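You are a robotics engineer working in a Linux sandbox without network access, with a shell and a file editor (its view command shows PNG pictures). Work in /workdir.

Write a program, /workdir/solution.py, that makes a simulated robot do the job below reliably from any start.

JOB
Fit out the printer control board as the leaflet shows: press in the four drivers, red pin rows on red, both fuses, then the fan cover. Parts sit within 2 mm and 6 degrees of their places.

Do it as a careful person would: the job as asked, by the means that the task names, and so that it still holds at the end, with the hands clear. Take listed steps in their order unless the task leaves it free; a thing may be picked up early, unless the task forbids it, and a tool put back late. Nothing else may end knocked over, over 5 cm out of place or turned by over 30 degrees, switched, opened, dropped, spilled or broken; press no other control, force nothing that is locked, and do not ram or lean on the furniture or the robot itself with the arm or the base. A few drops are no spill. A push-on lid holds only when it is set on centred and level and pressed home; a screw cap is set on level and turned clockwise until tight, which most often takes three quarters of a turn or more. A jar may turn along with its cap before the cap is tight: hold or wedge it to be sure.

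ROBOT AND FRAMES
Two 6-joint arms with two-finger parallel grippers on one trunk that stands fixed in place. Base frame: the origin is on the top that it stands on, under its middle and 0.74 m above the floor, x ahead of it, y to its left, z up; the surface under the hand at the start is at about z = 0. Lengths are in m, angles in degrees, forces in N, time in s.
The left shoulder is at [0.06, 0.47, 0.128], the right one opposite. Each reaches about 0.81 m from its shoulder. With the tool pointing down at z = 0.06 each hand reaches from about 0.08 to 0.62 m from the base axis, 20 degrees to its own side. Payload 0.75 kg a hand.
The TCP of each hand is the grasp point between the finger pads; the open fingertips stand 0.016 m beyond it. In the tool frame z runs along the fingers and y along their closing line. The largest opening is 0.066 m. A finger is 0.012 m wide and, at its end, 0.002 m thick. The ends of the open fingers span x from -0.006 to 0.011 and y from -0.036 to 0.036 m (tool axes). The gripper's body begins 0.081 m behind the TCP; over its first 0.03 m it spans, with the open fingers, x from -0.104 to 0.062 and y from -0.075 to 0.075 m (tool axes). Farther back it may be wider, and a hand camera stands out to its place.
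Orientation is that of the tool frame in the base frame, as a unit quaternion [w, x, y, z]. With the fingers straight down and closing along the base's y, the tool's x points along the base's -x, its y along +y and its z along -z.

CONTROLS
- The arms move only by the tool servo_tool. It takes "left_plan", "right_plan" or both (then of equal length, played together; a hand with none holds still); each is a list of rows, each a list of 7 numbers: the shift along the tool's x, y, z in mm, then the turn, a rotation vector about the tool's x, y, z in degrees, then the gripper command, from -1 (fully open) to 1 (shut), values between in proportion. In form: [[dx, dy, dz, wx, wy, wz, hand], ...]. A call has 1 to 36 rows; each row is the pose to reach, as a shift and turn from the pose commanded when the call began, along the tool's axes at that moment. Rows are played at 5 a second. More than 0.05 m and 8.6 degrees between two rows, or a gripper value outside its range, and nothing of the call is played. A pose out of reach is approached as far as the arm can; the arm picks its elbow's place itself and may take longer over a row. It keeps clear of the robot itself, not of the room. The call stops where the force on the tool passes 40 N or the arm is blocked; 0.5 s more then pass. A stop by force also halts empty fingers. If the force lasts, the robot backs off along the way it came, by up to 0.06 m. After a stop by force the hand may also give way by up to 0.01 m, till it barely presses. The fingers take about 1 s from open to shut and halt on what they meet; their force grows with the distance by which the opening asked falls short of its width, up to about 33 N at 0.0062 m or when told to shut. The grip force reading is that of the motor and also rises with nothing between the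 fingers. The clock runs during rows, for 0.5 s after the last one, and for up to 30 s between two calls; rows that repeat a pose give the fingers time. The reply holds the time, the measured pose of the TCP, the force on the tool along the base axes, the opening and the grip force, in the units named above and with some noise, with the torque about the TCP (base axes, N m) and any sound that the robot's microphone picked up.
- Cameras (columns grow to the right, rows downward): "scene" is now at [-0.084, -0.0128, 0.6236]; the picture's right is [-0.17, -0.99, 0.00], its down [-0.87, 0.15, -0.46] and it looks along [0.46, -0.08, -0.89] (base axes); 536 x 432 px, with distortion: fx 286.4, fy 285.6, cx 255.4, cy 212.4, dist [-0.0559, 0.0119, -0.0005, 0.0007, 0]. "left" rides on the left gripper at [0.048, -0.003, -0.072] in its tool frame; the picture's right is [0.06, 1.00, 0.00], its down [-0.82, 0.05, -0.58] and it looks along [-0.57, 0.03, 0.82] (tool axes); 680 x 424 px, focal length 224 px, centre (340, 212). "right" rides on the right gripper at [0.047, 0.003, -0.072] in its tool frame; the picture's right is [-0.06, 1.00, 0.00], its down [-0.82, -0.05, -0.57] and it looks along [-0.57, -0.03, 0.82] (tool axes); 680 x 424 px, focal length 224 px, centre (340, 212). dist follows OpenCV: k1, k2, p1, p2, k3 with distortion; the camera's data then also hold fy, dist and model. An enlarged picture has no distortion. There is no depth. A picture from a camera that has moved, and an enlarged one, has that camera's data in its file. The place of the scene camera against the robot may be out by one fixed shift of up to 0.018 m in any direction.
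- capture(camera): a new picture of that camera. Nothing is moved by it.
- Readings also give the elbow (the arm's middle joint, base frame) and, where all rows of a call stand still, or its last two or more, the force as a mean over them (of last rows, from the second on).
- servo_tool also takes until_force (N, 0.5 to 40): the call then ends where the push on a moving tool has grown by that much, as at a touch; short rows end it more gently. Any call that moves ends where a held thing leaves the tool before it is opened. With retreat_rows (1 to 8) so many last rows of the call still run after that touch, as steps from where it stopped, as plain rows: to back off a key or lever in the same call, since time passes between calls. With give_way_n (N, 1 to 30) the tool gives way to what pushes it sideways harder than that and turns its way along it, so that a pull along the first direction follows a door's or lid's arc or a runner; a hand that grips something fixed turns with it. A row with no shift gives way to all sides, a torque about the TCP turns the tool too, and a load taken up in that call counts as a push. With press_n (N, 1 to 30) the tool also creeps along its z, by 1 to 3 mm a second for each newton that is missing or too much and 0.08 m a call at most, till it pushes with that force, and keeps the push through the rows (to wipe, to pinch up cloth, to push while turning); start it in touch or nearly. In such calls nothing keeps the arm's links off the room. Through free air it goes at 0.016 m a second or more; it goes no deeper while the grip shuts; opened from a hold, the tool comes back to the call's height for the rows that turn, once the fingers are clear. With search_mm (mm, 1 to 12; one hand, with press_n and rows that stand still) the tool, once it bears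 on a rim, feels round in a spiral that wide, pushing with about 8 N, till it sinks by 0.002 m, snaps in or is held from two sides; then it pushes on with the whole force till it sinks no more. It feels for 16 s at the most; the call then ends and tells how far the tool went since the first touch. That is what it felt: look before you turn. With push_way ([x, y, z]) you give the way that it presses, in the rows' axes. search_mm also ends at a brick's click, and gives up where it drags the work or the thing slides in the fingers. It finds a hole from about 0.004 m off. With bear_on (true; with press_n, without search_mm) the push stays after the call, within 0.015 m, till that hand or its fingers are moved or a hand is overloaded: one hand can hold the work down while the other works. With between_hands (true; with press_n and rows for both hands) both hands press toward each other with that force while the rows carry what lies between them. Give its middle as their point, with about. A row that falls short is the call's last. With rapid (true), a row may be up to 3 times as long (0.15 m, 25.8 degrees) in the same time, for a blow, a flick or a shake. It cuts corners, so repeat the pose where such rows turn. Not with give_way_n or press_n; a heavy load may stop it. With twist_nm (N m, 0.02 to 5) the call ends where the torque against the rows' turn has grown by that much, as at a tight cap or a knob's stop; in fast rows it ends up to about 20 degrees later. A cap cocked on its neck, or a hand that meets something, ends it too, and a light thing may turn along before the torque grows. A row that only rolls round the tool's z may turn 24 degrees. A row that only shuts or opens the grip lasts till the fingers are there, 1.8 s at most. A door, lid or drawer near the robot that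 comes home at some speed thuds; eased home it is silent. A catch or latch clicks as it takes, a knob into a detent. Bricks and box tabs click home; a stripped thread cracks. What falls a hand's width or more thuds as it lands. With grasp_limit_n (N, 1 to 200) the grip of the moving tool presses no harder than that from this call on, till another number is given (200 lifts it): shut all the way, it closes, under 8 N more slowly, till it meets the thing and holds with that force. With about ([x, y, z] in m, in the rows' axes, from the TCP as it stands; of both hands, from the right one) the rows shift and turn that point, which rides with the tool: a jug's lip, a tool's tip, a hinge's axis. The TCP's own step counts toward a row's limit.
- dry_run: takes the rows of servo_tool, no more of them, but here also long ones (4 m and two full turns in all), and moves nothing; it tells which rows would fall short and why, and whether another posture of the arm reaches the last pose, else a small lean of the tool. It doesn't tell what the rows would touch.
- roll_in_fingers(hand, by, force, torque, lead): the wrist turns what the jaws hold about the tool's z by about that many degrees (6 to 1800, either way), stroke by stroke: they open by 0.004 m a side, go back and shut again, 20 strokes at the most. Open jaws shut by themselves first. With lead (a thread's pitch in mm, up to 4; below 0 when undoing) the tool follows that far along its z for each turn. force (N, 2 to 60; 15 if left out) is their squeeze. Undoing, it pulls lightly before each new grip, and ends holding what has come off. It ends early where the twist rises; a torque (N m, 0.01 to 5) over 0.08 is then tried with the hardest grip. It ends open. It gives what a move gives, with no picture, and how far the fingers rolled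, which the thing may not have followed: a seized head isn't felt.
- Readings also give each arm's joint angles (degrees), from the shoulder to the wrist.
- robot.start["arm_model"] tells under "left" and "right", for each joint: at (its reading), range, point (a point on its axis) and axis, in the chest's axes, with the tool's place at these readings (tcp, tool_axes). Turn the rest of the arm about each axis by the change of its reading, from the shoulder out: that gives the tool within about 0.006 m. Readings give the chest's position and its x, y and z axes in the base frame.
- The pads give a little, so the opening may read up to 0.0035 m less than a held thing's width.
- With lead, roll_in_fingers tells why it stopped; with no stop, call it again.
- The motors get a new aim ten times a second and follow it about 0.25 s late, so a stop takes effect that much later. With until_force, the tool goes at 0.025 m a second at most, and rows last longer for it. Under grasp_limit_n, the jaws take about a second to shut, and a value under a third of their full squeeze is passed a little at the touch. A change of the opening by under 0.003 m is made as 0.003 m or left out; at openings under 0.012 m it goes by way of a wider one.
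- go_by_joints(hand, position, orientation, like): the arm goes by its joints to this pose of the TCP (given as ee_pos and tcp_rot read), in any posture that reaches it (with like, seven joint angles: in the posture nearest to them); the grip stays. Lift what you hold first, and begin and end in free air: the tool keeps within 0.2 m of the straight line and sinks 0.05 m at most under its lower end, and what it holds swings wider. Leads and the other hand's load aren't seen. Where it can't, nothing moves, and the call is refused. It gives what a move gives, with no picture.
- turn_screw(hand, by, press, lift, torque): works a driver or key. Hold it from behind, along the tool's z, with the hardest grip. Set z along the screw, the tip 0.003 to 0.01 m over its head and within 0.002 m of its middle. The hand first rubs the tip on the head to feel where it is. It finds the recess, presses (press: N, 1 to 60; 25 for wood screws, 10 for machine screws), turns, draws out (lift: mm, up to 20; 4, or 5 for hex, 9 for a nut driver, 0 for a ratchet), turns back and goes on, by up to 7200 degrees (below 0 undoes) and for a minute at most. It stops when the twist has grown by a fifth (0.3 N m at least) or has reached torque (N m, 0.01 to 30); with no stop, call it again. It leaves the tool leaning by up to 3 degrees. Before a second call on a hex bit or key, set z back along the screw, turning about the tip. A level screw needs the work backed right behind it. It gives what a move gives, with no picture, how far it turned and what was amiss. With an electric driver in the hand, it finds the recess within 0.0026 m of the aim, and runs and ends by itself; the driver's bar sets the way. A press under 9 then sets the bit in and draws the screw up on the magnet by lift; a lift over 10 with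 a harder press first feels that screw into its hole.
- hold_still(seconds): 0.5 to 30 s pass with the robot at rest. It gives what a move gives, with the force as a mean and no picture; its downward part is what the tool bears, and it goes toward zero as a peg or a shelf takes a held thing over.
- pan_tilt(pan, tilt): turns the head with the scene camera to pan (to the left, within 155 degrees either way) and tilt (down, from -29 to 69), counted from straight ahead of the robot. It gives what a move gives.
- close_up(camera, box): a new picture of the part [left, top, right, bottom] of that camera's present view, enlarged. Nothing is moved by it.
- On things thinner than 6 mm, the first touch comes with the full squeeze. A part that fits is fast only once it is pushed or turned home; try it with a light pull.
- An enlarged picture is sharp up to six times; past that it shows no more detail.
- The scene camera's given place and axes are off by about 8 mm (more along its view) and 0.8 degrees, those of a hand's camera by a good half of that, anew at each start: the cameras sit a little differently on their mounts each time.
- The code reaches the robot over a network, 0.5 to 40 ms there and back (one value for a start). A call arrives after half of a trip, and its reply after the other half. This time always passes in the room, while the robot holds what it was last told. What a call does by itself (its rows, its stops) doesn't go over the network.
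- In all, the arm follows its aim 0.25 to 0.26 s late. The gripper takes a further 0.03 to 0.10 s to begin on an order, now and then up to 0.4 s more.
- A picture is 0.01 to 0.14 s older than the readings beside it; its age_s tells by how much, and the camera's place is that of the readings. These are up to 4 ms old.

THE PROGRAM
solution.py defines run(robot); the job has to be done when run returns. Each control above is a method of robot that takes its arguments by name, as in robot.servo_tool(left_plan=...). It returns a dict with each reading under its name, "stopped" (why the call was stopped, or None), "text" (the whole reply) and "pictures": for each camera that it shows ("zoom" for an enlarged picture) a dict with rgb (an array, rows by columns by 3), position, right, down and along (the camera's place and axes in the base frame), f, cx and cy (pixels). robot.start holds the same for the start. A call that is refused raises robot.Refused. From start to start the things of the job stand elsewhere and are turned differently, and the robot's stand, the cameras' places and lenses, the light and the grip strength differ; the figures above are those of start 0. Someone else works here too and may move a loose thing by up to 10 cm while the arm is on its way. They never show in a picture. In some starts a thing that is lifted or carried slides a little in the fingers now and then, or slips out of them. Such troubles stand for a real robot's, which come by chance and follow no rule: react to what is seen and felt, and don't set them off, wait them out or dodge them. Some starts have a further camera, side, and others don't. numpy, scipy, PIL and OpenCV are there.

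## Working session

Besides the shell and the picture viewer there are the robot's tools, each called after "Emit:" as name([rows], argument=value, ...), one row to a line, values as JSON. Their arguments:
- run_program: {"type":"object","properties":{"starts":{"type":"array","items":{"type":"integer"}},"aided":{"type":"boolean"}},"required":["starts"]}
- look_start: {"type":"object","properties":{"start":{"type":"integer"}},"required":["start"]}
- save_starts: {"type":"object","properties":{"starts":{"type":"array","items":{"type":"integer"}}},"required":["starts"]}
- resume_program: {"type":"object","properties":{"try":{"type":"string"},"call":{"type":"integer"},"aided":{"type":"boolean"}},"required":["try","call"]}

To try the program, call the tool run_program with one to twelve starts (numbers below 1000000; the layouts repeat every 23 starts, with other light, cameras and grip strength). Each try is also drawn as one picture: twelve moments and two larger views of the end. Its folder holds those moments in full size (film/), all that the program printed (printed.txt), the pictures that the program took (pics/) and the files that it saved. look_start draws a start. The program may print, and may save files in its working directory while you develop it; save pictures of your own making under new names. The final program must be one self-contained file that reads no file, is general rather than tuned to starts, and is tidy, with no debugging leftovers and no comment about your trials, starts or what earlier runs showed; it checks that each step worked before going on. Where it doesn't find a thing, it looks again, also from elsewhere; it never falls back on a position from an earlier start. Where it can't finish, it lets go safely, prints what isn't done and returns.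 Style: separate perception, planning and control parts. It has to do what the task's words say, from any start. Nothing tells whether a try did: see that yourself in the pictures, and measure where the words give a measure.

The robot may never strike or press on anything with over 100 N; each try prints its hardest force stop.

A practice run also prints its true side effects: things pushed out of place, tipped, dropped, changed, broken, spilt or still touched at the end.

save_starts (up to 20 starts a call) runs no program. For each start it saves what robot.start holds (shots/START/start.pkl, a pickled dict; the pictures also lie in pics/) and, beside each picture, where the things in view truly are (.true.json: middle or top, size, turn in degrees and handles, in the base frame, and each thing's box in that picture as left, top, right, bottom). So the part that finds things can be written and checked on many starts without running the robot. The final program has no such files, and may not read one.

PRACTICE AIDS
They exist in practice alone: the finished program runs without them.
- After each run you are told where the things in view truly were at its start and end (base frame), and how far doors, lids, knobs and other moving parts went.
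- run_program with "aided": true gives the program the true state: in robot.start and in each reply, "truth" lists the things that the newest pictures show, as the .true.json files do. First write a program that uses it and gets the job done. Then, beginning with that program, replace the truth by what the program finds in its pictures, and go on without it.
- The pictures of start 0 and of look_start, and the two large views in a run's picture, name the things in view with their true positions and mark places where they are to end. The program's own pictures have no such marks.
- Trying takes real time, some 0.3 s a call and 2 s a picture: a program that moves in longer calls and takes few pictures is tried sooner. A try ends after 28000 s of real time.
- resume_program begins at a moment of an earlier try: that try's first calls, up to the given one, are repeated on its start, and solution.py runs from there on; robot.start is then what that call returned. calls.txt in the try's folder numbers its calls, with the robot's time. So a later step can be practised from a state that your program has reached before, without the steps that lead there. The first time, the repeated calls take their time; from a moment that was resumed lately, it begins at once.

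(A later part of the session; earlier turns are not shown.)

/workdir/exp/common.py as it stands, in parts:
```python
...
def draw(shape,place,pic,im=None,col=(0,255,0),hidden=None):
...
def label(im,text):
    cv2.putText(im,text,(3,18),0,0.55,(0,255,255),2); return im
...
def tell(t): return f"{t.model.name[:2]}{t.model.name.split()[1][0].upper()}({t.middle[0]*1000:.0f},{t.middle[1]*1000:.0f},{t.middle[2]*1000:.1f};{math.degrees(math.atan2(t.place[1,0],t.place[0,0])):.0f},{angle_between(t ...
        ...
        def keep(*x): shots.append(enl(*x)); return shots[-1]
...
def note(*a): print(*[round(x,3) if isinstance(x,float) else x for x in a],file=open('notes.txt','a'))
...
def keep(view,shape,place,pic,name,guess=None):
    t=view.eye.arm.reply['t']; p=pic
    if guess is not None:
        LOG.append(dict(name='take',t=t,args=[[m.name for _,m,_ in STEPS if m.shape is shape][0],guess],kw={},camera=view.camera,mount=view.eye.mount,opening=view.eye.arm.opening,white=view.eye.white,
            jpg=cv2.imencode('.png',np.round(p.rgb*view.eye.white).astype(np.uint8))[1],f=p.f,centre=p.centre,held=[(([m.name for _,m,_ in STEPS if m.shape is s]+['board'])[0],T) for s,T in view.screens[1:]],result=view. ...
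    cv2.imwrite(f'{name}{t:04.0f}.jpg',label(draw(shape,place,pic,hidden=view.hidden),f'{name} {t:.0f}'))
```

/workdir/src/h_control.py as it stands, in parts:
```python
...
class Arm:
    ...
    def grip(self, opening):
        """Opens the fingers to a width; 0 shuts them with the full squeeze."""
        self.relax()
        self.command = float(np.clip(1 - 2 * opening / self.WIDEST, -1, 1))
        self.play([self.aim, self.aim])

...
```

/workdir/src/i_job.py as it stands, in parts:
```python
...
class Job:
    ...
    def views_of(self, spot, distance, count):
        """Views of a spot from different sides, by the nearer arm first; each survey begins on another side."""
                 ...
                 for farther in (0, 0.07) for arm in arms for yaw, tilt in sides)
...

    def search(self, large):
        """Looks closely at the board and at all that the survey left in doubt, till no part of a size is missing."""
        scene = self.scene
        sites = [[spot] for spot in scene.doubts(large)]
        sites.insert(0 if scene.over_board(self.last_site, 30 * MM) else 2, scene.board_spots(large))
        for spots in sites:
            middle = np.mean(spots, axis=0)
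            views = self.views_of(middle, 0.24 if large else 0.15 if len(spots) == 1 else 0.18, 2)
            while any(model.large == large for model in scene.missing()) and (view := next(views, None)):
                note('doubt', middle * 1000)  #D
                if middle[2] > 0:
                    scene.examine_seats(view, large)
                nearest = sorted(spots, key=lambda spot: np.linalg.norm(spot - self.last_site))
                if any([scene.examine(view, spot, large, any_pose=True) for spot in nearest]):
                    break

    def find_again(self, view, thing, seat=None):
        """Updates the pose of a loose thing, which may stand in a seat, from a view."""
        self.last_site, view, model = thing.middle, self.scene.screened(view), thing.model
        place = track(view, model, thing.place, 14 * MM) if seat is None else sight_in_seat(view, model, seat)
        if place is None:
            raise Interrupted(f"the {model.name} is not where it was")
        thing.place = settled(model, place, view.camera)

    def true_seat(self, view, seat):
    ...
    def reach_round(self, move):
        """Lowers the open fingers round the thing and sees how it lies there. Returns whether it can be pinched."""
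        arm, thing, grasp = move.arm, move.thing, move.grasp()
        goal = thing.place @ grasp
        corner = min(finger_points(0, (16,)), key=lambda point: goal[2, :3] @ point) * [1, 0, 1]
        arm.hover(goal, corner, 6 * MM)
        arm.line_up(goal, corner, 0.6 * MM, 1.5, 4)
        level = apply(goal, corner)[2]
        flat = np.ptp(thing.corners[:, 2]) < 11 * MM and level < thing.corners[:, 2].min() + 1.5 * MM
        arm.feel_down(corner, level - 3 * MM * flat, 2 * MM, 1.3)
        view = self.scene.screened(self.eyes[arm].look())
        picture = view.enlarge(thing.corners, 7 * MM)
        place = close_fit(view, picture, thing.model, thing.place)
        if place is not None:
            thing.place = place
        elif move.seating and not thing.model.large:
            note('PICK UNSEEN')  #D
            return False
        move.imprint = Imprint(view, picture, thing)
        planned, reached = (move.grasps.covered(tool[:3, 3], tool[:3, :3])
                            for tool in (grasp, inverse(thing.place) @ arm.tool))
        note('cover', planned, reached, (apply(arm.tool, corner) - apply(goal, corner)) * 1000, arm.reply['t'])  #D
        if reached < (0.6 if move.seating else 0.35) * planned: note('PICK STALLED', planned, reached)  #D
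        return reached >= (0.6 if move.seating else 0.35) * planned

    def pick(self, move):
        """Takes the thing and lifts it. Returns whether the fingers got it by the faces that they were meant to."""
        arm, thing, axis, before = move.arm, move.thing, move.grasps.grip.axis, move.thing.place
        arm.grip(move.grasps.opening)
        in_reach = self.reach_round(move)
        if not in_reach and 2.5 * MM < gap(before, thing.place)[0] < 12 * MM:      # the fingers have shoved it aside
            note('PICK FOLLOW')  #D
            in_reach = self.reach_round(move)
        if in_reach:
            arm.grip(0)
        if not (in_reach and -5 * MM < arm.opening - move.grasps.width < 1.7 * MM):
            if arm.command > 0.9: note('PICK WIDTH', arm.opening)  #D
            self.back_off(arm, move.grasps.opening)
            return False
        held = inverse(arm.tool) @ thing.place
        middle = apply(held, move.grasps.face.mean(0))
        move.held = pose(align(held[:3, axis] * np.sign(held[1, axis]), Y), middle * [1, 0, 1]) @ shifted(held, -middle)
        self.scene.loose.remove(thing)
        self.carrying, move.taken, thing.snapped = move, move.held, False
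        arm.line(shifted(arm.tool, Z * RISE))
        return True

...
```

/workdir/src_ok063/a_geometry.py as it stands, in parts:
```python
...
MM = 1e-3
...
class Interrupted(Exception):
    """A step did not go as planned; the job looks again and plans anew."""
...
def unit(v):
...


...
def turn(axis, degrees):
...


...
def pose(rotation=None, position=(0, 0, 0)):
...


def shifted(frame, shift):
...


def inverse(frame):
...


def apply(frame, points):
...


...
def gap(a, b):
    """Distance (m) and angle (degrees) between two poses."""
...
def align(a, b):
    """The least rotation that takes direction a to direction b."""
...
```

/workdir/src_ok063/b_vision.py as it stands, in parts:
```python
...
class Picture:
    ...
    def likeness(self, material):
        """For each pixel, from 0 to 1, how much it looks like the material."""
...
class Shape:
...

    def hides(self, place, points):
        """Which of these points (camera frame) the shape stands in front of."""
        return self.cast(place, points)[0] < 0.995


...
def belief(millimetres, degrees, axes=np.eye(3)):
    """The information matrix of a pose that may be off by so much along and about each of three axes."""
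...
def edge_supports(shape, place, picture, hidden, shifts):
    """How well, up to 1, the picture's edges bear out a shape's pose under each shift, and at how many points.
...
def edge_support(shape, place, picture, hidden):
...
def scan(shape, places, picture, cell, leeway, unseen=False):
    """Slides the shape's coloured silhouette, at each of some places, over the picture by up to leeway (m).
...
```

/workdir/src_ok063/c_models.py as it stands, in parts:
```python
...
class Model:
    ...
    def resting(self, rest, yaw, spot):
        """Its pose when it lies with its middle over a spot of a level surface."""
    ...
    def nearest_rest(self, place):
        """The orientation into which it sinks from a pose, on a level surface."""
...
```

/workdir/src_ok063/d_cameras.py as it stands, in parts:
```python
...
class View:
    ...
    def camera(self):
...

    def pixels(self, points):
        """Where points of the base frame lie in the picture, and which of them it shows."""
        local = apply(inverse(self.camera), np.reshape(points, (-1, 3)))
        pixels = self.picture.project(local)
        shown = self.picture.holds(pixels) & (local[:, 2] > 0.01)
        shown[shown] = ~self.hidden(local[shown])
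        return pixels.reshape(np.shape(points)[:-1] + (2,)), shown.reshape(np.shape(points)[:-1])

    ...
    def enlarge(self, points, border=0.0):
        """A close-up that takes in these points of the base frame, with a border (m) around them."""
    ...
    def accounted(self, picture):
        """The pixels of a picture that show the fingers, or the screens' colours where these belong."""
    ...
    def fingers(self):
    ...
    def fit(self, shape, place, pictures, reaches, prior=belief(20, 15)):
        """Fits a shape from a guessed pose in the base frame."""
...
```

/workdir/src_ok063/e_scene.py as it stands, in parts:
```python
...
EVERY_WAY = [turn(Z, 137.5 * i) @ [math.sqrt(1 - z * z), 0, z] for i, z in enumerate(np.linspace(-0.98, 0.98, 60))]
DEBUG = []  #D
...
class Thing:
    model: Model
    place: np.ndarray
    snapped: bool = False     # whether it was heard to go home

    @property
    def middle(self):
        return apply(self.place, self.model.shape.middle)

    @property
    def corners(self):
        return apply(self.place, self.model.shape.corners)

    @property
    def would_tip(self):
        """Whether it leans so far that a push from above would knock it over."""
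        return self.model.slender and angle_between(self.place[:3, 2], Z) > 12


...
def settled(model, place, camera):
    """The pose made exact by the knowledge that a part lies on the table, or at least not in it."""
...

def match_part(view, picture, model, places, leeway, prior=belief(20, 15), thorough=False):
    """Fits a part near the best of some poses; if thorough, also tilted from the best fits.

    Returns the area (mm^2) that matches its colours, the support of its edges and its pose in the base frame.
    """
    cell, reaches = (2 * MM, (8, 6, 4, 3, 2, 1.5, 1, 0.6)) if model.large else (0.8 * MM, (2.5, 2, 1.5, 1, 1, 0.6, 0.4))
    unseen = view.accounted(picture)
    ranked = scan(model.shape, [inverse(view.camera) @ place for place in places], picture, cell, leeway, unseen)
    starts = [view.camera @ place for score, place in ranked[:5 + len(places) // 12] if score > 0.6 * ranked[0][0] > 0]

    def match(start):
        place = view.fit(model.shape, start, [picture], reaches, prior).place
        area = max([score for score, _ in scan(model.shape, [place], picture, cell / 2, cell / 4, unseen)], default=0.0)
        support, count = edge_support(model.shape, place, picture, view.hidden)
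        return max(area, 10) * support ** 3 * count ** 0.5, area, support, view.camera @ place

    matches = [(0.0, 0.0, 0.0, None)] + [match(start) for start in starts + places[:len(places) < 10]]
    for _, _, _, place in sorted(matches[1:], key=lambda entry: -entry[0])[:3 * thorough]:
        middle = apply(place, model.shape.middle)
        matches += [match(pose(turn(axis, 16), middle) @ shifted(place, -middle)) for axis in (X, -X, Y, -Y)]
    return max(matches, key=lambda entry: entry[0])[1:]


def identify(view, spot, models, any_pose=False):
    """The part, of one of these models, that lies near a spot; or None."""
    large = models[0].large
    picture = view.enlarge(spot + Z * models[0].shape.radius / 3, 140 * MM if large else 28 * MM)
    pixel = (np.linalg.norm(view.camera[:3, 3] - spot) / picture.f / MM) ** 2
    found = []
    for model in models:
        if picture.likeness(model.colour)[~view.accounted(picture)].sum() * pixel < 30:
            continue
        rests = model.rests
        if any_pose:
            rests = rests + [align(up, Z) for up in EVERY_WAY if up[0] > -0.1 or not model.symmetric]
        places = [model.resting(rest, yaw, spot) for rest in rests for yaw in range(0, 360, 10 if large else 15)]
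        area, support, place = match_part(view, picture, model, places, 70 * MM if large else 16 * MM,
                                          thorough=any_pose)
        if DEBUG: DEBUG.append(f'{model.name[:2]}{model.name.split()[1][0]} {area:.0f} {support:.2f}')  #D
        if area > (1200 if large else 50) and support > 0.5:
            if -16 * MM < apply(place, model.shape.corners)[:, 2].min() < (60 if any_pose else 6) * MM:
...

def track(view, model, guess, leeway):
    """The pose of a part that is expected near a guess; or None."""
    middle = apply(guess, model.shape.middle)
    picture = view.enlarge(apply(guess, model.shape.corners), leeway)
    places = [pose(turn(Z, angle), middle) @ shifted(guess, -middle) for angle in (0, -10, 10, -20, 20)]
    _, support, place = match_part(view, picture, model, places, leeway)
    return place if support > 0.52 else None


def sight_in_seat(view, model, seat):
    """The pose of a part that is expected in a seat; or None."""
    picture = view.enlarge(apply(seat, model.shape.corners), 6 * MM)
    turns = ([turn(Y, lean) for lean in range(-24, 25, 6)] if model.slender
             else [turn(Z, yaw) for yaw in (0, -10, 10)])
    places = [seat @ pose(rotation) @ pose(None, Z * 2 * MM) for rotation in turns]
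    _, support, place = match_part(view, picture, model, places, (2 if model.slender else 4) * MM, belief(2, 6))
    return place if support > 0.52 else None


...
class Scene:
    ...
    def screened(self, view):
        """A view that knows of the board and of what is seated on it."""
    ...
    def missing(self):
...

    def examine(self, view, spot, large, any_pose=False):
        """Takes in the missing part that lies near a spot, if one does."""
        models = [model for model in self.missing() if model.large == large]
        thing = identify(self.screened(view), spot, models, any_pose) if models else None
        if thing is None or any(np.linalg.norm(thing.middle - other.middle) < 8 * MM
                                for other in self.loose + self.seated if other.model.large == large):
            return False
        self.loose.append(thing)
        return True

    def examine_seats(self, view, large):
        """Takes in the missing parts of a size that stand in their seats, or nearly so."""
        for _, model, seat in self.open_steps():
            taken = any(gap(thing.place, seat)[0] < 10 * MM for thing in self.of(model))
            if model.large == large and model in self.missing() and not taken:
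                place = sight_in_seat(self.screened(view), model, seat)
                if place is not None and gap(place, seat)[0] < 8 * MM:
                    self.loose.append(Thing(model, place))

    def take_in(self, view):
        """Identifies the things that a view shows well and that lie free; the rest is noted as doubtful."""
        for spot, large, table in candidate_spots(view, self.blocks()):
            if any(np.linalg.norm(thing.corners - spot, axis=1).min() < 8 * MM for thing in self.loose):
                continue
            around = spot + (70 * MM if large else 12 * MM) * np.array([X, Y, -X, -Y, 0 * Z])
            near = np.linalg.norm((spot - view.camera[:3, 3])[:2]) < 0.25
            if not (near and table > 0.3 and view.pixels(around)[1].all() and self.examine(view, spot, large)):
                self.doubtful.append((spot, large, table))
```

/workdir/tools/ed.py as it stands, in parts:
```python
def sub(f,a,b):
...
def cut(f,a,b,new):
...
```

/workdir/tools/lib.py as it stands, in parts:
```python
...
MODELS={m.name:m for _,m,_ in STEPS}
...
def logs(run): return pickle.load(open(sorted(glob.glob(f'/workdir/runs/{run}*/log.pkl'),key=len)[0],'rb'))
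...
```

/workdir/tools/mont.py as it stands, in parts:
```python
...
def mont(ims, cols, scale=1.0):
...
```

```bash
cd /workdir; rm -rf src_pre13; cp -r src src_pre13; sed -n 125,150p src/d_cameras.py; cat > dev/ed13.py <<'E'
exec(open('/workdir/tools/ed.py').read())
f='src/e_scene.py'
cut(f,'def match_part(','def track(','''def match_part(view, picture, model, places, leeway, prior=belief(20, 15), thorough=False):
    """Fits a part near the best of some poses; if thorough, also tilted from the best fits.

    Returns, the best first: the area (mm^2) that matches its colours, the support of its edges and its pose.
    """
    cell, reaches = (2 * MM, (8, 6, 4, 3, 2, 1.5, 1, 0.6)) if model.large else (0.8 * MM, (2.5, 2, 1.5, 1, 1, 0.6, 0.4))
    unseen = view.accounted(picture)
    ranked = scan(model.shape, [inverse(view.camera) @ place for place in places], picture, cell, leeway, unseen)
    starts = [view.camera @ place for score, place in ranked[:5 + len(places) // 12] if score > 0.6 * ranked[0][0] > 0]

    def match(start):
        place = view.fit(model.shape, start, [picture], reaches, prior).place
        area = max([score for score, _ in scan(model.shape, [place], picture, cell / 2, cell / 4, unseen)], default=0.0)
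        support, count = edge_support(model.shape, place, picture, view.hidden)
        return max(area, 10) * support ** 3 * count ** 0.5, area, support, view.camera @ place

    matches = [(0.0, 0.0, 0.0, None)] + [match(start) for start in starts + places[:len(places) < 10]]
    for _, _, _, place in sorted(matches[1:], key=lambda entry: -entry[0])[:3 * thorough]:
        middle = apply(place, model.shape.middle)
        matches += [match(pose(turn(axis, 16), middle) @ shifted(place, -middle)) for axis in (X, -X, Y, -Y)]
    return [entry[1:] for entry in sorted(matches, key=lambda entry: -entry[0])]


def poses_at(model, spot, any_pose):
    """Poses in which a part may lie on a spot: as on a table, or any way up."""
    rests = model.rests + [align(up, Z) for up in EVERY_WAY if any_pose and (up[0] > -0.1 or not model.symmetric)]
    return [model.resting(rest, yaw, spot) for rest in rests for yaw in range(0, 360, 10 if model.large else 15)]


def identify(view, spot, models, any_pose=False):
    """The part, of one of these models, that lies near a spot; or None."""
    large = models[0].large
    picture = view.enlarge(spot + Z * models[0].shape.radius / 3, 140 * MM if large else 28 * MM)
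    pixel = (np.linalg.norm(view.camera[:3, 3] - spot) / picture.f / MM) ** 2
    found = []
    for model in models:
        if picture.likeness(model.colour)[~view.accounted(picture)].sum() * pixel < 30:
            continue
        area, support, place = match_part(view, picture, model, poses_at(model, spot, any_pose),
                                          70 * MM if large else 16 * MM, thorough=any_pose)[0]
        if DEBUG: DEBUG.append(f'{model.name[:2]}{model.name.split()[1][0]} {area:.0f} {support:.2f}')  #D
        if area > (1200 if large else 50) and support > 0.5:
            if -16 * MM < apply(place, model.shape.corners)[:, 2].min() < (60 if any_pose else 6) * MM:
                found.append((area * support, Thing(model, settled(model, place, view.camera))))
    return max(found, key=lambda entry: entry[0])[1] if found else None


def reconcile(sights, thing):
    """The pose of a small thing that several views, each with its close-up, bear out best; and its support in all."""
    model, shape, spot = thing.model, thing.model.shape, thing.middle - Z * 4 * MM
    slack = np.array(list(itertools.product(np.linspace(-0.9, 0.9, 7), np.linspace(-0.9, 0.9, 7), [0]))) * MM

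    def supports(place, shifts):
        return [edge_supports(shape, inverse(view.camera) @ place, picture, view.hidden, shifts(view))[0]
                for view, picture in sights]

    def fitted(place, camera):
        depths = np.arange(-20, 20, 0.7)[:, None] * MM * unit(apply(place, shape.middle) - camera[:3, 3])
        place = shifted(place, depths[sum(supports(place, lambda view: depths @ view.camera[:3, :3])).argmax()])
        for reach, (view, picture) in itertools.product((3, 2, 1.5, 1, 1, 0.6), sights):
            place = view.camera @ view.fit(shape, place, [picture], [reach], belief(0.7, 2.5)).place
        return place, np.mean(np.max(supports(place, lambda view: slack), axis=1))

    results = [fitted(thing.place, sights[0][0].camera)]
    for view, picture in sights:
        tried = []
        for _, _, place in match_part(view, picture, model, poses_at(model, spot, True), 16 * MM):
            if place is not None and len(tried) < 8 and all(gap(place, other)[1] > 12 for other in tried):
                tried.append(place)
        results += [fitted(place, view.camera) for place in tried]
    if DEBUG: DEBUG.append(sorted(results, key=lambda result: -result[1]))  #D
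    return max(results, key=lambda result: result[1])


''')
sub(f,'''    _, support, place = match_part(view, picture, model, places, leeway)
''','''    _, support, place = match_part(view, picture, model, places, leeway)[0]
''')
sub(f,'''(2 if model.slender else 4) * MM, belief(2, 6))
''','''(2 if model.slender else 4) * MM, belief(2, 6))[0]
''')
E
python3 dev/ed13.py; cat tools/ed.py; grep -n "match_part" src/*.py
cat > dev/ghost3.py <<'E'
exec(open('/workdir/tools/lib.py').read())
import time
from multiprocessing import Pool
DEBUG.append(1)
LL={r:logs('067_start'+r) for r in ('311','307','300','305','303')}
def find(r,name,t,ok=None):
    c=[e for e in LL[r] if e['name']==name and abs(e['t']-t)<1 and (name=='track' or e['result'] is not None)]
    return c[-1]
cases=[('311',475,[486,674]),('311',1122,[1176]),('307',565,[575,737]),('300',316,[362,764]),('300',316,[562,858]),('300',316,[652,954]),('305',1357,[1393]),('305',2359,[2391,2483]),('303',1092,[1146])]
jobs=[[find(r,'identify',t)]+[find(r,'track',u) for u in us] for r,t,us in cases]
def work(es):
    sights=[(v,v.picture) for v in map(FakeView,es)]
    th=Thing(MODELS[es[0]['result'][0]],es[0]['result'][1]); t=time.time()
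    place,s=reconcile(sights,th); ims=[]
    for v,p in sights:
        ims.append(label(draw(th.model.shape,inverse(v.camera)@place,p,hidden=v.hidden),f'{s:.2f}'))
    while len(ims)<3: ims.append(ims[0]*0)
    return ims,' '.join(f'{tell(Thing(th.model,p))} {s:.2f}' for p,s in DEBUG[-1][:4])+f' {time.time()-t:.0f}s'
with Pool(2) as p: R=p.map(work,jobs,1)
for c,r in zip(cases,R): print(c[0],r[1])
cv2.imwrite('/workdir/m.png',mont([i for r in R for i in r[0]],6,0.45))
E
time python3 dev/ghost3.py
```

```text
        for shape, place in self.screens[1:]:
            for colour in set(shape.materials) - {"dark", "metal"}:
                blocks = apply(self.tool @ place, shape.blocks[np.array(shape.materials) == colour])
                mask |= self.outline(blocks, 3, picture) & (picture.likeness(colour) > 0.5)
        return mask

    @property
    def fingers(self):
        return apply(self.tool, self.screens[0][0].corners)

    def fit(self, shape, place, pictures, reaches, prior=belief(20, 15)):
        """Fits a shape from a guessed pose in the base frame."""
        return fit_shape(shape, inverse(self.camera) @ place, pictures, reaches, self.hidden, prior)


def sight_fingers(view):
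    """The tool's pose in the camera's frame, from the open fingers seen against the table."""
    opening = view.eye.arm.opening
    shape, guess = Shape(finger_blocks(opening), 1.0), inverse(view.eye.mount)
    fits = [fit_shape(shape, shifted(guess, np.array([x, y, 0]) * MM), [view.picture], (5, 4, 3, 2, 1.5, 1),
                      prior=belief(8, 1))
            for x in (-4, 0, 4) for y in (-4, 0, 4)]
    best = max(fits, key=lambda fit: fit.quality * fit.count)
    tips = [apply(view.camera @ best.place, [4 * MM, side * (opening / 2 + 6 * MM), 6 * MM]) for side in (-1, 1)]
    pictures = [view.picture] + [view.enlarge(tip, 12 * MM) for tip in tips]
    return shape, fit_shape(shape, best.place, pictures, (1, 0.8, 0.5, 0.3), prior=belief(8, 1))
def sub(f,a,b):
    f='/workdir/'+f; s=open(f).read(); assert s.count(a)==1,(f,a,s.count(a)); open(f,'w').write(s.replace(a,b))
def cut(f,a,b,new):
    f='/workdir/'+f; s=open(f).read(); i=s.index(a); j=s.index(b,i) if b else len(s); open(f,'w').write(s[:i]+new+s[j:])
src/e_scene.py:81:def match_part(view, picture, model, places, leeway, prior=belief(20, 15), thorough=False):
src/e_scene.py:119:        area, support, place = match_part(view, picture, model, poses_at(model, spot, any_pose),
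src/e_scene.py:147:        for _, _, place in match_part(view, picture, model, poses_at(model, spot, True), 16 * MM):
src/e_scene.py:160:    _, support, place = match_part(view, picture, model, places, leeway)[0]
src/e_scene.py:170:    _, support, place = match_part(view, picture, model, places, (2 if model.slender else 4) * MM, belief(2, 6))[0]
311 reF(376,371,19.1;34,86) 0.41 reF(376,371,19.2;-169,86) 0.41 reF(376,371,19.2;11,86) 0.41 reF(376,371,19.2;33,84) 0.40 8s
311 reF(269,-18,19.4;5,85) 0.46 reF(269,-18,19.0;-2,83) 0.41 reF(267,-24,19.8;4,93) 0.36 reF(273,-24,16.3;-157,90) 0.34 5s
307 reF(374,327,16.2;-154,86) 0.41 reF(374,327,16.3;53,85) 0.39 reF(375,331,15.7;-155,89) 0.38 reF(375,326,13.9;39,83) 0.37 7s
300 reF(266,-25,12.9;-175,42) 0.47 reF(266,-25,12.9;-175,42) 0.47 reF(271,-25,28.9;5,167) 0.43 reF(274,-24,19.1;10,11) 0.36 8s
300 reF(270,-25,15.0;-175,23) 0.55 reF(272,-22,15.8;-176,24) 0.45 reF(271,-25,28.9;5,167) 0.43 reF(270,-22,16.6;-170,33) 0.41 7s
300 reF(276,-22,9.2;-68,87) 0.44 reF(271,-25,29.5;5,168) 0.41 reF(276,-25,24.7;-171,141) 0.41 reF(262,-25,3.6;-173,43) 0.40 8s
305 blF(273,-7,20.0;-0,8) 0.81 blF(266,-5,11.1;-165,51) 0.42 blF(265,-3,9.9;-158,57) 0.40 blF(276,-4,17.5;-167,18) 0.39 5s
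305 blF(273,-7,20.4;0,8) 0.86 blF(273,-11,16.7;6,18) 0.71 blF(272,-10,22.9;-178,17) 0.70 blF(272,-5,21.4;-2,36) 0.54 8s
303 reF(338,-28,15.1;-90,82) 0.60 reF(339,-22,19.0;88,171) 0.46 reF(337,-13,25.0;-98,125) 0.44 reF(335,-31,12.8;-108,120) 0.42 5s
real	0m34.310s
user	1m1.800s
sys	0m1.652s
```

View /workdir/m.png

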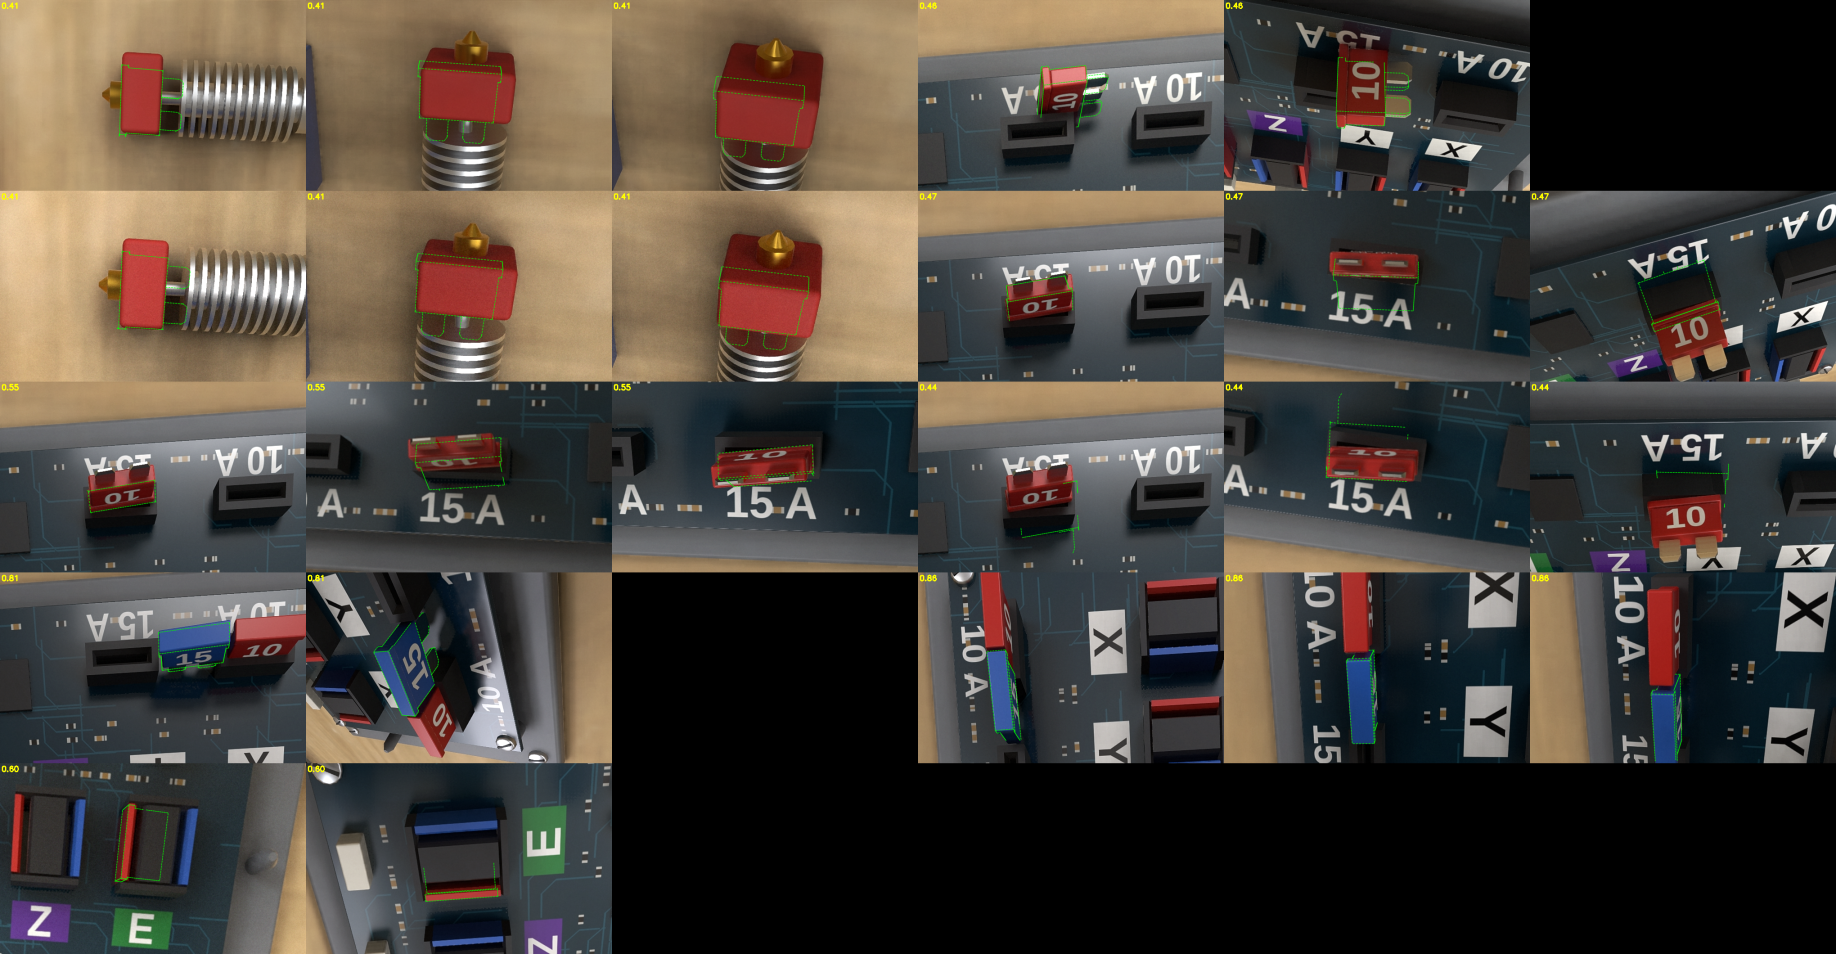

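```bash
cd /workdir; cat > dev/ed14.py <<'E'
exec(open('/workdir/tools/ed.py').read())
sub('src/b_vision.py','''    def hides(self, place, points):
''','''    def encloses(self, place, points, depth):
        """Which of these points lie so deep within the shape at a place."""
        heights = self.normals @ apply(inverse(place), points).T - self.offsets[..., None]
        return np.any(heights.max(0) < -depth, axis=0)

    def hides(self, place, points):
''')
f='src/e_scene.py'
cut(f,'def reconcile(','def track(','''def reconcile(sights, thing):
    """The pose of a small thing that several views, each with its close-up, bear out best; and its support in all."""
    model, shape, spot = thing.model, thing.model.shape, thing.middle - Z * 4 * MM
    slack = np.array(list(itertools.product(np.linspace(-0.9, 0.9, 7), np.linspace(-0.9, 0.9, 7), [0]))) * MM
    unseen = [view.accounted(picture) for view, picture in sights]

    def supports(place, shifts):
        return [edge_supports(shape, inverse(view.camera) @ place, picture, view.hidden, shifts(view))[0]
                for view, picture in sights]

    def match(place, camera):
        depths = np.arange(-20, 20, 0.7)[:, None] * MM * unit(apply(place, shape.middle) - camera[:3, 3])
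        depths = depths[[sights[0][0].buried(apply(place, shape.edge_points) + depth) < 0.15 for depth in depths]]
        if len(depths):
            place = shifted(place, depths[sum(supports(place, lambda view: depths @ view.camera[:3, :3])).argmax()])
        for reach, (view, picture) in itertools.product((3, 2, 1.5, 1, 1, 0.6, 0.6), sights):
            place = view.camera @ view.fit(shape, place, [picture], [reach], belief(0.7, 3)).place
        support = np.mean(np.max(supports(place, lambda view: slack), axis=1))
        support *= np.clip(1.2 - 4 * sights[0][0].buried(apply(place, shape.edge_points)), 0, 1)
        area = sum(score for (view, picture), mask in zip(sights, unseen)
                   for score, _ in scan(shape, [inverse(view.camera) @ place], picture, 0.4 * MM, 0.8 * MM, mask))
        return max(area, 1) * support ** 2, support, place

    matches = [match(thing.place, sights[0][0].camera)]
    for view, picture in sights:
        tried = []
        for _, _, place in match_part(view, picture, model, poses_at(model, spot, True), 16 * MM):
            if place is not None and len(tried) < 10 and all(gap(place, other)[1] > 12 for other in tried):
                tried.append(place)
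        matches += [match(place, view.camera) for place in tried]
    for _, _, place in sorted(matches, key=lambda entry: -entry[0])[:3]:
        middle = apply(place, shape.middle)
        matches += [match(pose(turn(axis, 14), middle) @ shifted(place, -middle), sights[0][0].camera)
                    for axis in (X, -X, Y, -Y, Z, -Z)]
    if DEBUG: DEBUG.append(sorted(matches, key=lambda entry: -entry[0]))  #D
    return max(matches, key=lambda entry: entry[0])[1:]


''')
sub('src/d_cameras.py','''    def pixels(self, points):
''','''    def buried(self, points):
        """The share of these points of the base frame that lie well within the screens other than the fingers."""
        return np.any([shape.encloses(self.tool @ place, points, 0.8 * MM) for shape, place in self.screens[1:]], 0).mean()

    def pixels(self, points):
''')
sub('dev/ghost3.py','place,s=reconcile','s,place=reconcile')
sub('dev/ghost3.py',"{s:.2f}' for p,s in DEBUG[-1][:4])","{s:.2f} {a:.0f}' for a,s,p in DEBUG[-1][:3])")
E
python3 dev/ed14.py; time python3 dev/ghost3.py
```

```text
311 reF(376,371,19.0;30,86) 0.41 73 reF(376,371,19.2;33,84) 0.41 73 reF(376,371,19.1;-164,86) 0.40 72 10s
311 reF(269,-18,18.5;2,86) 0.53 55 reF(268,-18,18.6;1,87) 0.51 50 reF(266,-18,16.5;9,86) 0.45 47 6s
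307 reF(374,327,16.1;-149,86) 0.41 73 reF(374,327,16.2;-50,88) 0.40 67 reF(374,327,16.3;55,85) 0.39 67 10s
300 reF(272,-25,27.9;6,178) 0.73 111 reF(271,-25,28.8;5,168) 0.44 46 reF(272,-25,28.2;11,173) 0.45 45 9s
300 reF(273,-25,30.0;5,178) 0.64 81 reF(269,-22,14.0;-172,26) 0.49 49 reF(270,-25,15.0;-175,23) 0.48 49 9s
300 reF(271,-25,29.5;5,169) 0.42 46 reF(271,-25,28.7;-2,173) 0.44 45 reF(269,-25,27.5;4,154) 0.38 39 10s
305 blF(273,-7,20.0;-0,8) 0.83 176 blF(273,-8,20.6;2,3) 0.59 87 blF(273,-7,20.6;-3,15) 0.53 71 6s
305 blF(273,-7,20.4;0,7) 0.86 186 blF(273,-7,20.4;0,7) 0.86 186 blF(273,-7,20.4;-0,9) 0.84 181 8s
303 reF(339,-22,19.6;89,160) 0.53 19 reF(337,-25,23.6;88,146) 0.41 14 reF(337,-23,25.0;95,156) 0.43 13 5s
real	0m38.900s
user	1m13.906s
sys	0m1.253s
```

View /workdir/m.png

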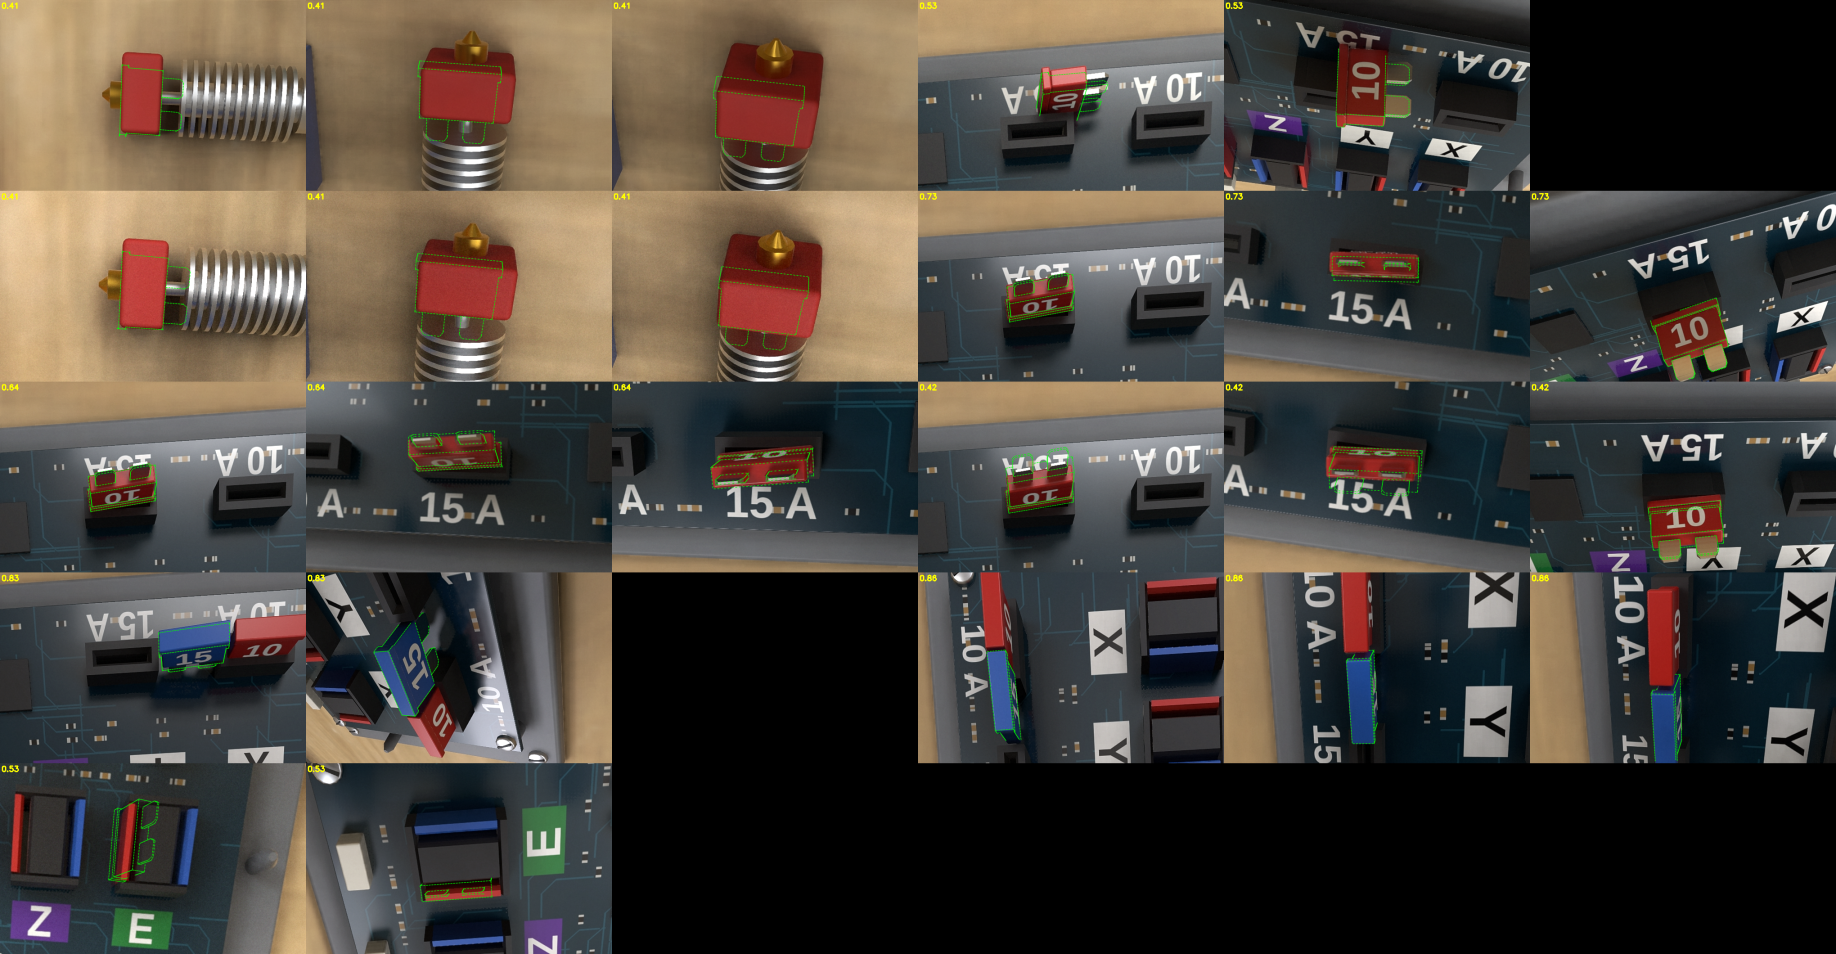

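```bash
cd /workdir; cat > dev/ed15.py <<'E'
exec(open('/workdir/tools/ed.py').read())
f='src/e_scene.py'
cut(f,'def reconcile(','def track(','''def joint_match(sights, shape, place, camera):
    """Fits a shape to several views, each with its close-up, from a pose whose distance from a camera is unsure.

    Returns the mean area (mm^2) that matches its colours, the mean support of its edges and its pose.
    """
    def supports(shifts):
        return np.array([edge_supports(shape, inverse(view.camera) @ place, picture, view.hidden, shifts(view))[0]
                         for view, picture, _ in sights])

    def buried(shift=0.0):
        return sights[0][0].buried(apply(place, shape.edge_points[shape.edge_points[:, 2] > 0]) + shift)

    depths = np.arange(-20, 20, 0.7)[:, None] * MM * unit(apply(place, shape.middle) - camera[:3, 3])
    free = np.array([buried(depth) < 0.15 for depth in depths])
    place = shifted(place, depths[np.argmax(supports(lambda view: depths @ view.camera[:3, :3]).mean(0) + free)])
    for reach, (view, picture, _) in itertools.product((3, 2, 1.5, 1, 1, 0.6, 0.6), sights):
        place = view.camera @ view.fit(shape, place, [picture], [reach], belief(0.7, 3)).place
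    slack = np.array(list(itertools.product(range(-3, 4), range(-3, 4), [0]))) * 0.3 * MM
    area = sum(score for view, picture, unseen in sights
               for score, _ in scan(shape, [inverse(view.camera) @ place], picture, 0.4 * MM, 0.8 * MM, unseen))
    return area / len(sights), supports(lambda view: slack).max(1).mean() * np.clip(1.2 - 4 * buried(), 0, 1), place


def triangulate(views, thing):
    """The pose of a small thing that several views bear out together, or None; a single view leaves it as it is."""
    model, shape, spot = thing.model, thing.model.shape, thing.middle - Z * 4 * MM
    sights = [(view, picture, view.accounted(picture))
              for view in views for picture in [view.enlarge(thing.middle, 28 * MM)]]
    if len(sights) < 2:
        return thing.place
    matches = [joint_match(sights, shape, thing.place, sights[0][0].camera)]
    for view, picture, _ in sights:
        distinct = []
        for _, _, place in match_part(view, picture, model, poses_at(model, spot, True), 16 * MM):
            if place is not None and all(gap(place, other)[1] > 12 for other in distinct):
                distinct.append(place)
        matches += [joint_match(sights, shape, place, view.camera) for place in distinct[:10]]

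    def merit(match):
        return max(match[0], 1) * match[1] ** 2

    for angle in (14, 8):
        for _, _, place in sorted(matches, key=merit)[-3:]:
            middle, levelling = apply(place, shape.middle), model.nearest_rest(place) @ place[:3, :3].T
            for rotation in [levelling] + [turn(axis, angle) for axis in (X, -X, Y, -Y, Z, -Z)]:
                start = pose(rotation, middle) @ shifted(place, -middle)
                matches.append(joint_match(sights, shape, start, sights[0][0].camera))
    area, support, place = max(matches, key=merit)
    note('TRIANGULATE', len(sights), tell(thing), '->', tell(Thing(model, place)), float(area), float(support))  #D
    for k, (view, picture, _) in enumerate(sights): keep(view, shape, inverse(view.camera) @ place, picture, f'tri{k}_')  #D
    return settled(model, place, sights[0][0].camera) if area > 45 and support > 0.47 else None


''')
sub(f,'''    snapped: bool = False     # whether it was heard to go home
''','''    snapped: bool = False     # whether it was heard to go home
    trusted: bool = False     # whether several views have just agreed on its pose
''')
cut(f,'    def examine(self','    def examine_seats','''    def examine(self, view, spot, large, any_pose=False):
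        """The missing part that seems to lie near a spot; or None."""
        models = [model for model in self.missing() if model.large == large]
        return identify(self.screened(view), spot, models, any_pose) if models else None

    def is_new(self, thing, refuted=()):
        """Whether a sighting is of a missing part, and neither of a known one nor of one that was refuted."""
        others = [other for other in (*self.loose, *self.seated, *refuted) if other.model.large == thing.model.large]
        return (thing.model in self.missing()
                and all(np.linalg.norm(thing.middle - other.middle) > 8 * MM for other in others))

''')
sub(f,'''            if not (near and table > 0.3 and view.pixels(around)[1].all() and self.examine(view, spot, large)):
                self.doubtful.append((spot, large, table))''','''            thing = near and table > 0.3 and view.pixels(around)[1].all() and self.examine(view, spot, large)
            if thing and self.is_new(thing):
                self.loose.append(thing)
            else:
                self.doubtful.append((spot, large, table))''')
sub('src/d_cameras.py','''        return np.any([shape.encloses(self.tool @ place, points, 0.8 * MM) for shape, place in self.screens[1:]], 0).mean()
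''','''        local = apply(inverse(self.tool), points)
        return np.any([shape.encloses(place, local, 0.8 * MM) for shape, place in self.screens[1:]], axis=0).mean()
''')
f='src/i_job.py'
sub(f,'''        scene = self.scene
        sites = [[spot]''','''        scene, refuted = self.scene, []
        sites = [[spot]''')
sub(f,'''                if any([scene.examine(view, spot, large, any_pose=True) for spot in nearest]):
                    break
''','''                sightings = [scene.examine(view, spot, large, any_pose=True) for spot in nearest]
                if any([self.confirm(thing, refuted) for thing in sightings if thing and scene.is_new(thing, refuted)]):
                    break

    def confirm(self, thing, refuted):
        """Takes in a part that was sighted in an odd place, if views from other sides bear it out."""
        scene, place = self.scene, thing.place
        if not thing.model.large:
            place = triangulate(map(scene.screened, self.views_of(thing.middle, 0.14, 3)), thing)
        if place is not None and scene.is_new(Thing(thing.model, place)):
            scene.loose.append(Thing(thing.model, place, trusted=not thing.model.large))
            return True
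        refuted.append(thing)
        return False
''')
sub(f,'''        if place is None:
            raise Interrupted(f"the {model.name} is not where it was")
        thing.place = settled(model, place, view.camera)
''','''        if place is not None:
            thing.place = settled(model, place, view.camera)
        elif not thing.trusted or seat is not None:
            raise Interrupted(f"the {model.name} is not where it was")
''')
sub(f,'''        arm.grip(move.grasps.opening)
        in_reach = self.reach_round(move)
''','''        arm.grip(move.grasps.opening)
        thing.trusted, in_reach = False, self.reach_round(move)
''')
sub('dev/ghost3.py','''    s,place=reconcile(sights,th); ims=[]
''','''    place=triangulate([v for v,p in sights],th); ims=[]; s=place is not None
    if place is None: place=th.place
''')
sub('dev/ghost3.py',"""' '.join(f'{tell(Thing(th.model,p))} {s:.2f} {a:.0f}' for a,s,p in DEBUG[-1][:3])+""","")
sub('dev/ghost3.py','DEBUG.append(1)','note=print; keep=lambda *a:0')
E
python3 dev/ed15.py; time python3 dev/ghost3.py; for r in 300 305 311; do grep -n "DROPPED\|TROUBLE" runs/067_start$r/notes.txt | head -12 | cut -c1-70; done; cat exp/fuses.py; cat exp/full.py
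```

```text
TRIANGULATE 2 reF(269,-19,19.5;7,79) -> reF(267,-18,19.3;3,86) 100.69303240551415 0.731159297084106
TRIANGULATE 3 reF(375,326,8.7;27,76) -> reF(374,327,16.2;26,88) 144.22356943543008 0.4131454614579164
TRIANGULATE 3 reF(267,-25,15.2;-173,43) -> reF(273,-25,29.1;5,180) 66.92748815681261 0.7248501210246068
TRIANGULATE 2 blF(266,-2,11.6;-157,58) -> blF(273,-7,19.8;0,8) 128.62331599616357 0.8376950182819461
TRIANGULATE 2 reF(338,-28,14.3;-86,82) -> reF(337,-24,25.2;89,152) 35.12784846768211 0.5473973496602156
TRIANGULATE 3 reF(376,371,15.3;28,83) -> reF(376,371,19.6;32,86) 147.6748751699153 0.4085323863405808
TRIANGULATE 3 reF(267,-25,15.2;-173,43) -> reF(272,-25,27.9;5,180) 70.81333863562661 0.7600229659493746
TRIANGULATE 3 reF(267,-25,15.2;-173,43) -> reF(272,-25,28.0;5,179) 71.02077208509074 0.715204763280172
TRIANGULATE 3 blF(275,-2,9.2;-50,83) -> blF(273,-7,20.3;0,7) 84.65212210283693 0.8572959077459226
311  11s
311  7s
307  11s
300  11s
300  11s
300  11s
305  8s
305  11s
303  7s
20:DROPPED red fuse [ -1.56 -14.33 -13.26]
21:TROUBLE 254.0 the red fuse is not in the fingers
26:TROUBLE 362.1 the red fuse is not where it was
31:TROUBLE 457.6 the red fuse is not where it was
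36:TROUBLE 562.3 the red fuse is not where it was
40:TROUBLE 651.9 the red fuse is not where it was
45:TROUBLE 763.6 the red fuse is not where it was
50:TROUBLE 857.5 the red fuse is not where it was
55:TROUBLE 954.5 the red fuse is not where it was
74:TROUBLE 1151.7 the red fuse is not where it was
89:DROPPED red fuse [ 13.53   6.85 -14.72]
90:TROUBLE 1300.7 the red fuse is not in the fingers
7:DROPPED red fuse [-6.47  9.32 -6.05]
8:TROUBLE 178.7 the red fuse is not in the fingers
15:DROPPED red fuse [  8.79  16.41 -19.67]
16:TROUBLE 255.5 the red fuse is not in the fingers
31:DROPPED red fuse [ -1.62 -20.71  -6.55]
32:TROUBLE 396.9 the red fuse is not in the fingers
71:DROPPED blue fuse [  7.53  -5.39 -12.73]
72:TROUBLE 618.4 the blue fuse is not in the fingers
87:DROPPED blue fuse [ 1.29  4.81 -6.18]
88:TROUBLE 759.0 the blue fuse is not in the fingers
95:DROPPED blue fuse [  0.71  20.65 -24.81]
96:TROUBLE 858.2 the blue fuse is not in the fingers
6:TROUBLE 168.6 the left arm stopped: stopped in row 8 (left hand): th
20:DROPPED red fuse [ -9.64  -1.16 -13.85]
21:TROUBLE 299.0 the red fuse is not in the fingers
41:TROUBLE 486.1 the red fuse is not where it was
60:TROUBLE 673.6 the red fuse is not where it was
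77:TROUBLE 862.9 the red fuse is not where it was
94:TROUBLE 1038.7 the red fuse is not where it was
104:TROUBLE 1175.5 the red fuse is not where it was
121:TROUBLE 1341.5 the red fuse is not where it was
138:TROUBLE 1521.1 the red fuse is not where it was
155:TROUBLE 1711.9 the red fuse is not where it was
172:TROUBLE 1911.7 the red fuse is not where it was
_open=Job.open_steps
Job.open_steps=lambda self: [s for s in _open(self) if 'fuse' in s[0]]
_home=Job.push_home
def _ph(self,move,start):
    r=_home(self,move,start)
    if r:
        h=move.held
        try: self.check_hold(move); note('SLID',(apply(move.held,move.thing.model.shape.middle)-apply(h,move.thing.model.shape.middle))*1000,np.degrees(rotvec(move.held@inverse(h))))
        except Interrupted: note('SLID unseen')
    return r
Job.push_home=_ph
_run=run
MOVES=[]
_servo=Arm.servo
def _logged(self,rows):
    r=_servo(self,rows); MOVES.append((self.reply['t'],self.side,len(rows),self.q.copy(),None if self.aim is None else self.aim.copy(),self.force.copy(),self.opening,self.tool[:3,3].copy(),self.reply.get('heard'),r)); return r
Arm.servo=_logged
def run(robot):
    hooks()
    try: _run(robot)
    finally: dump(); pickle.dump(MOVES,open('moves.pkl','wb'))
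real	0m45.825s
user	1m27.284s
sys	0m1.322s
```

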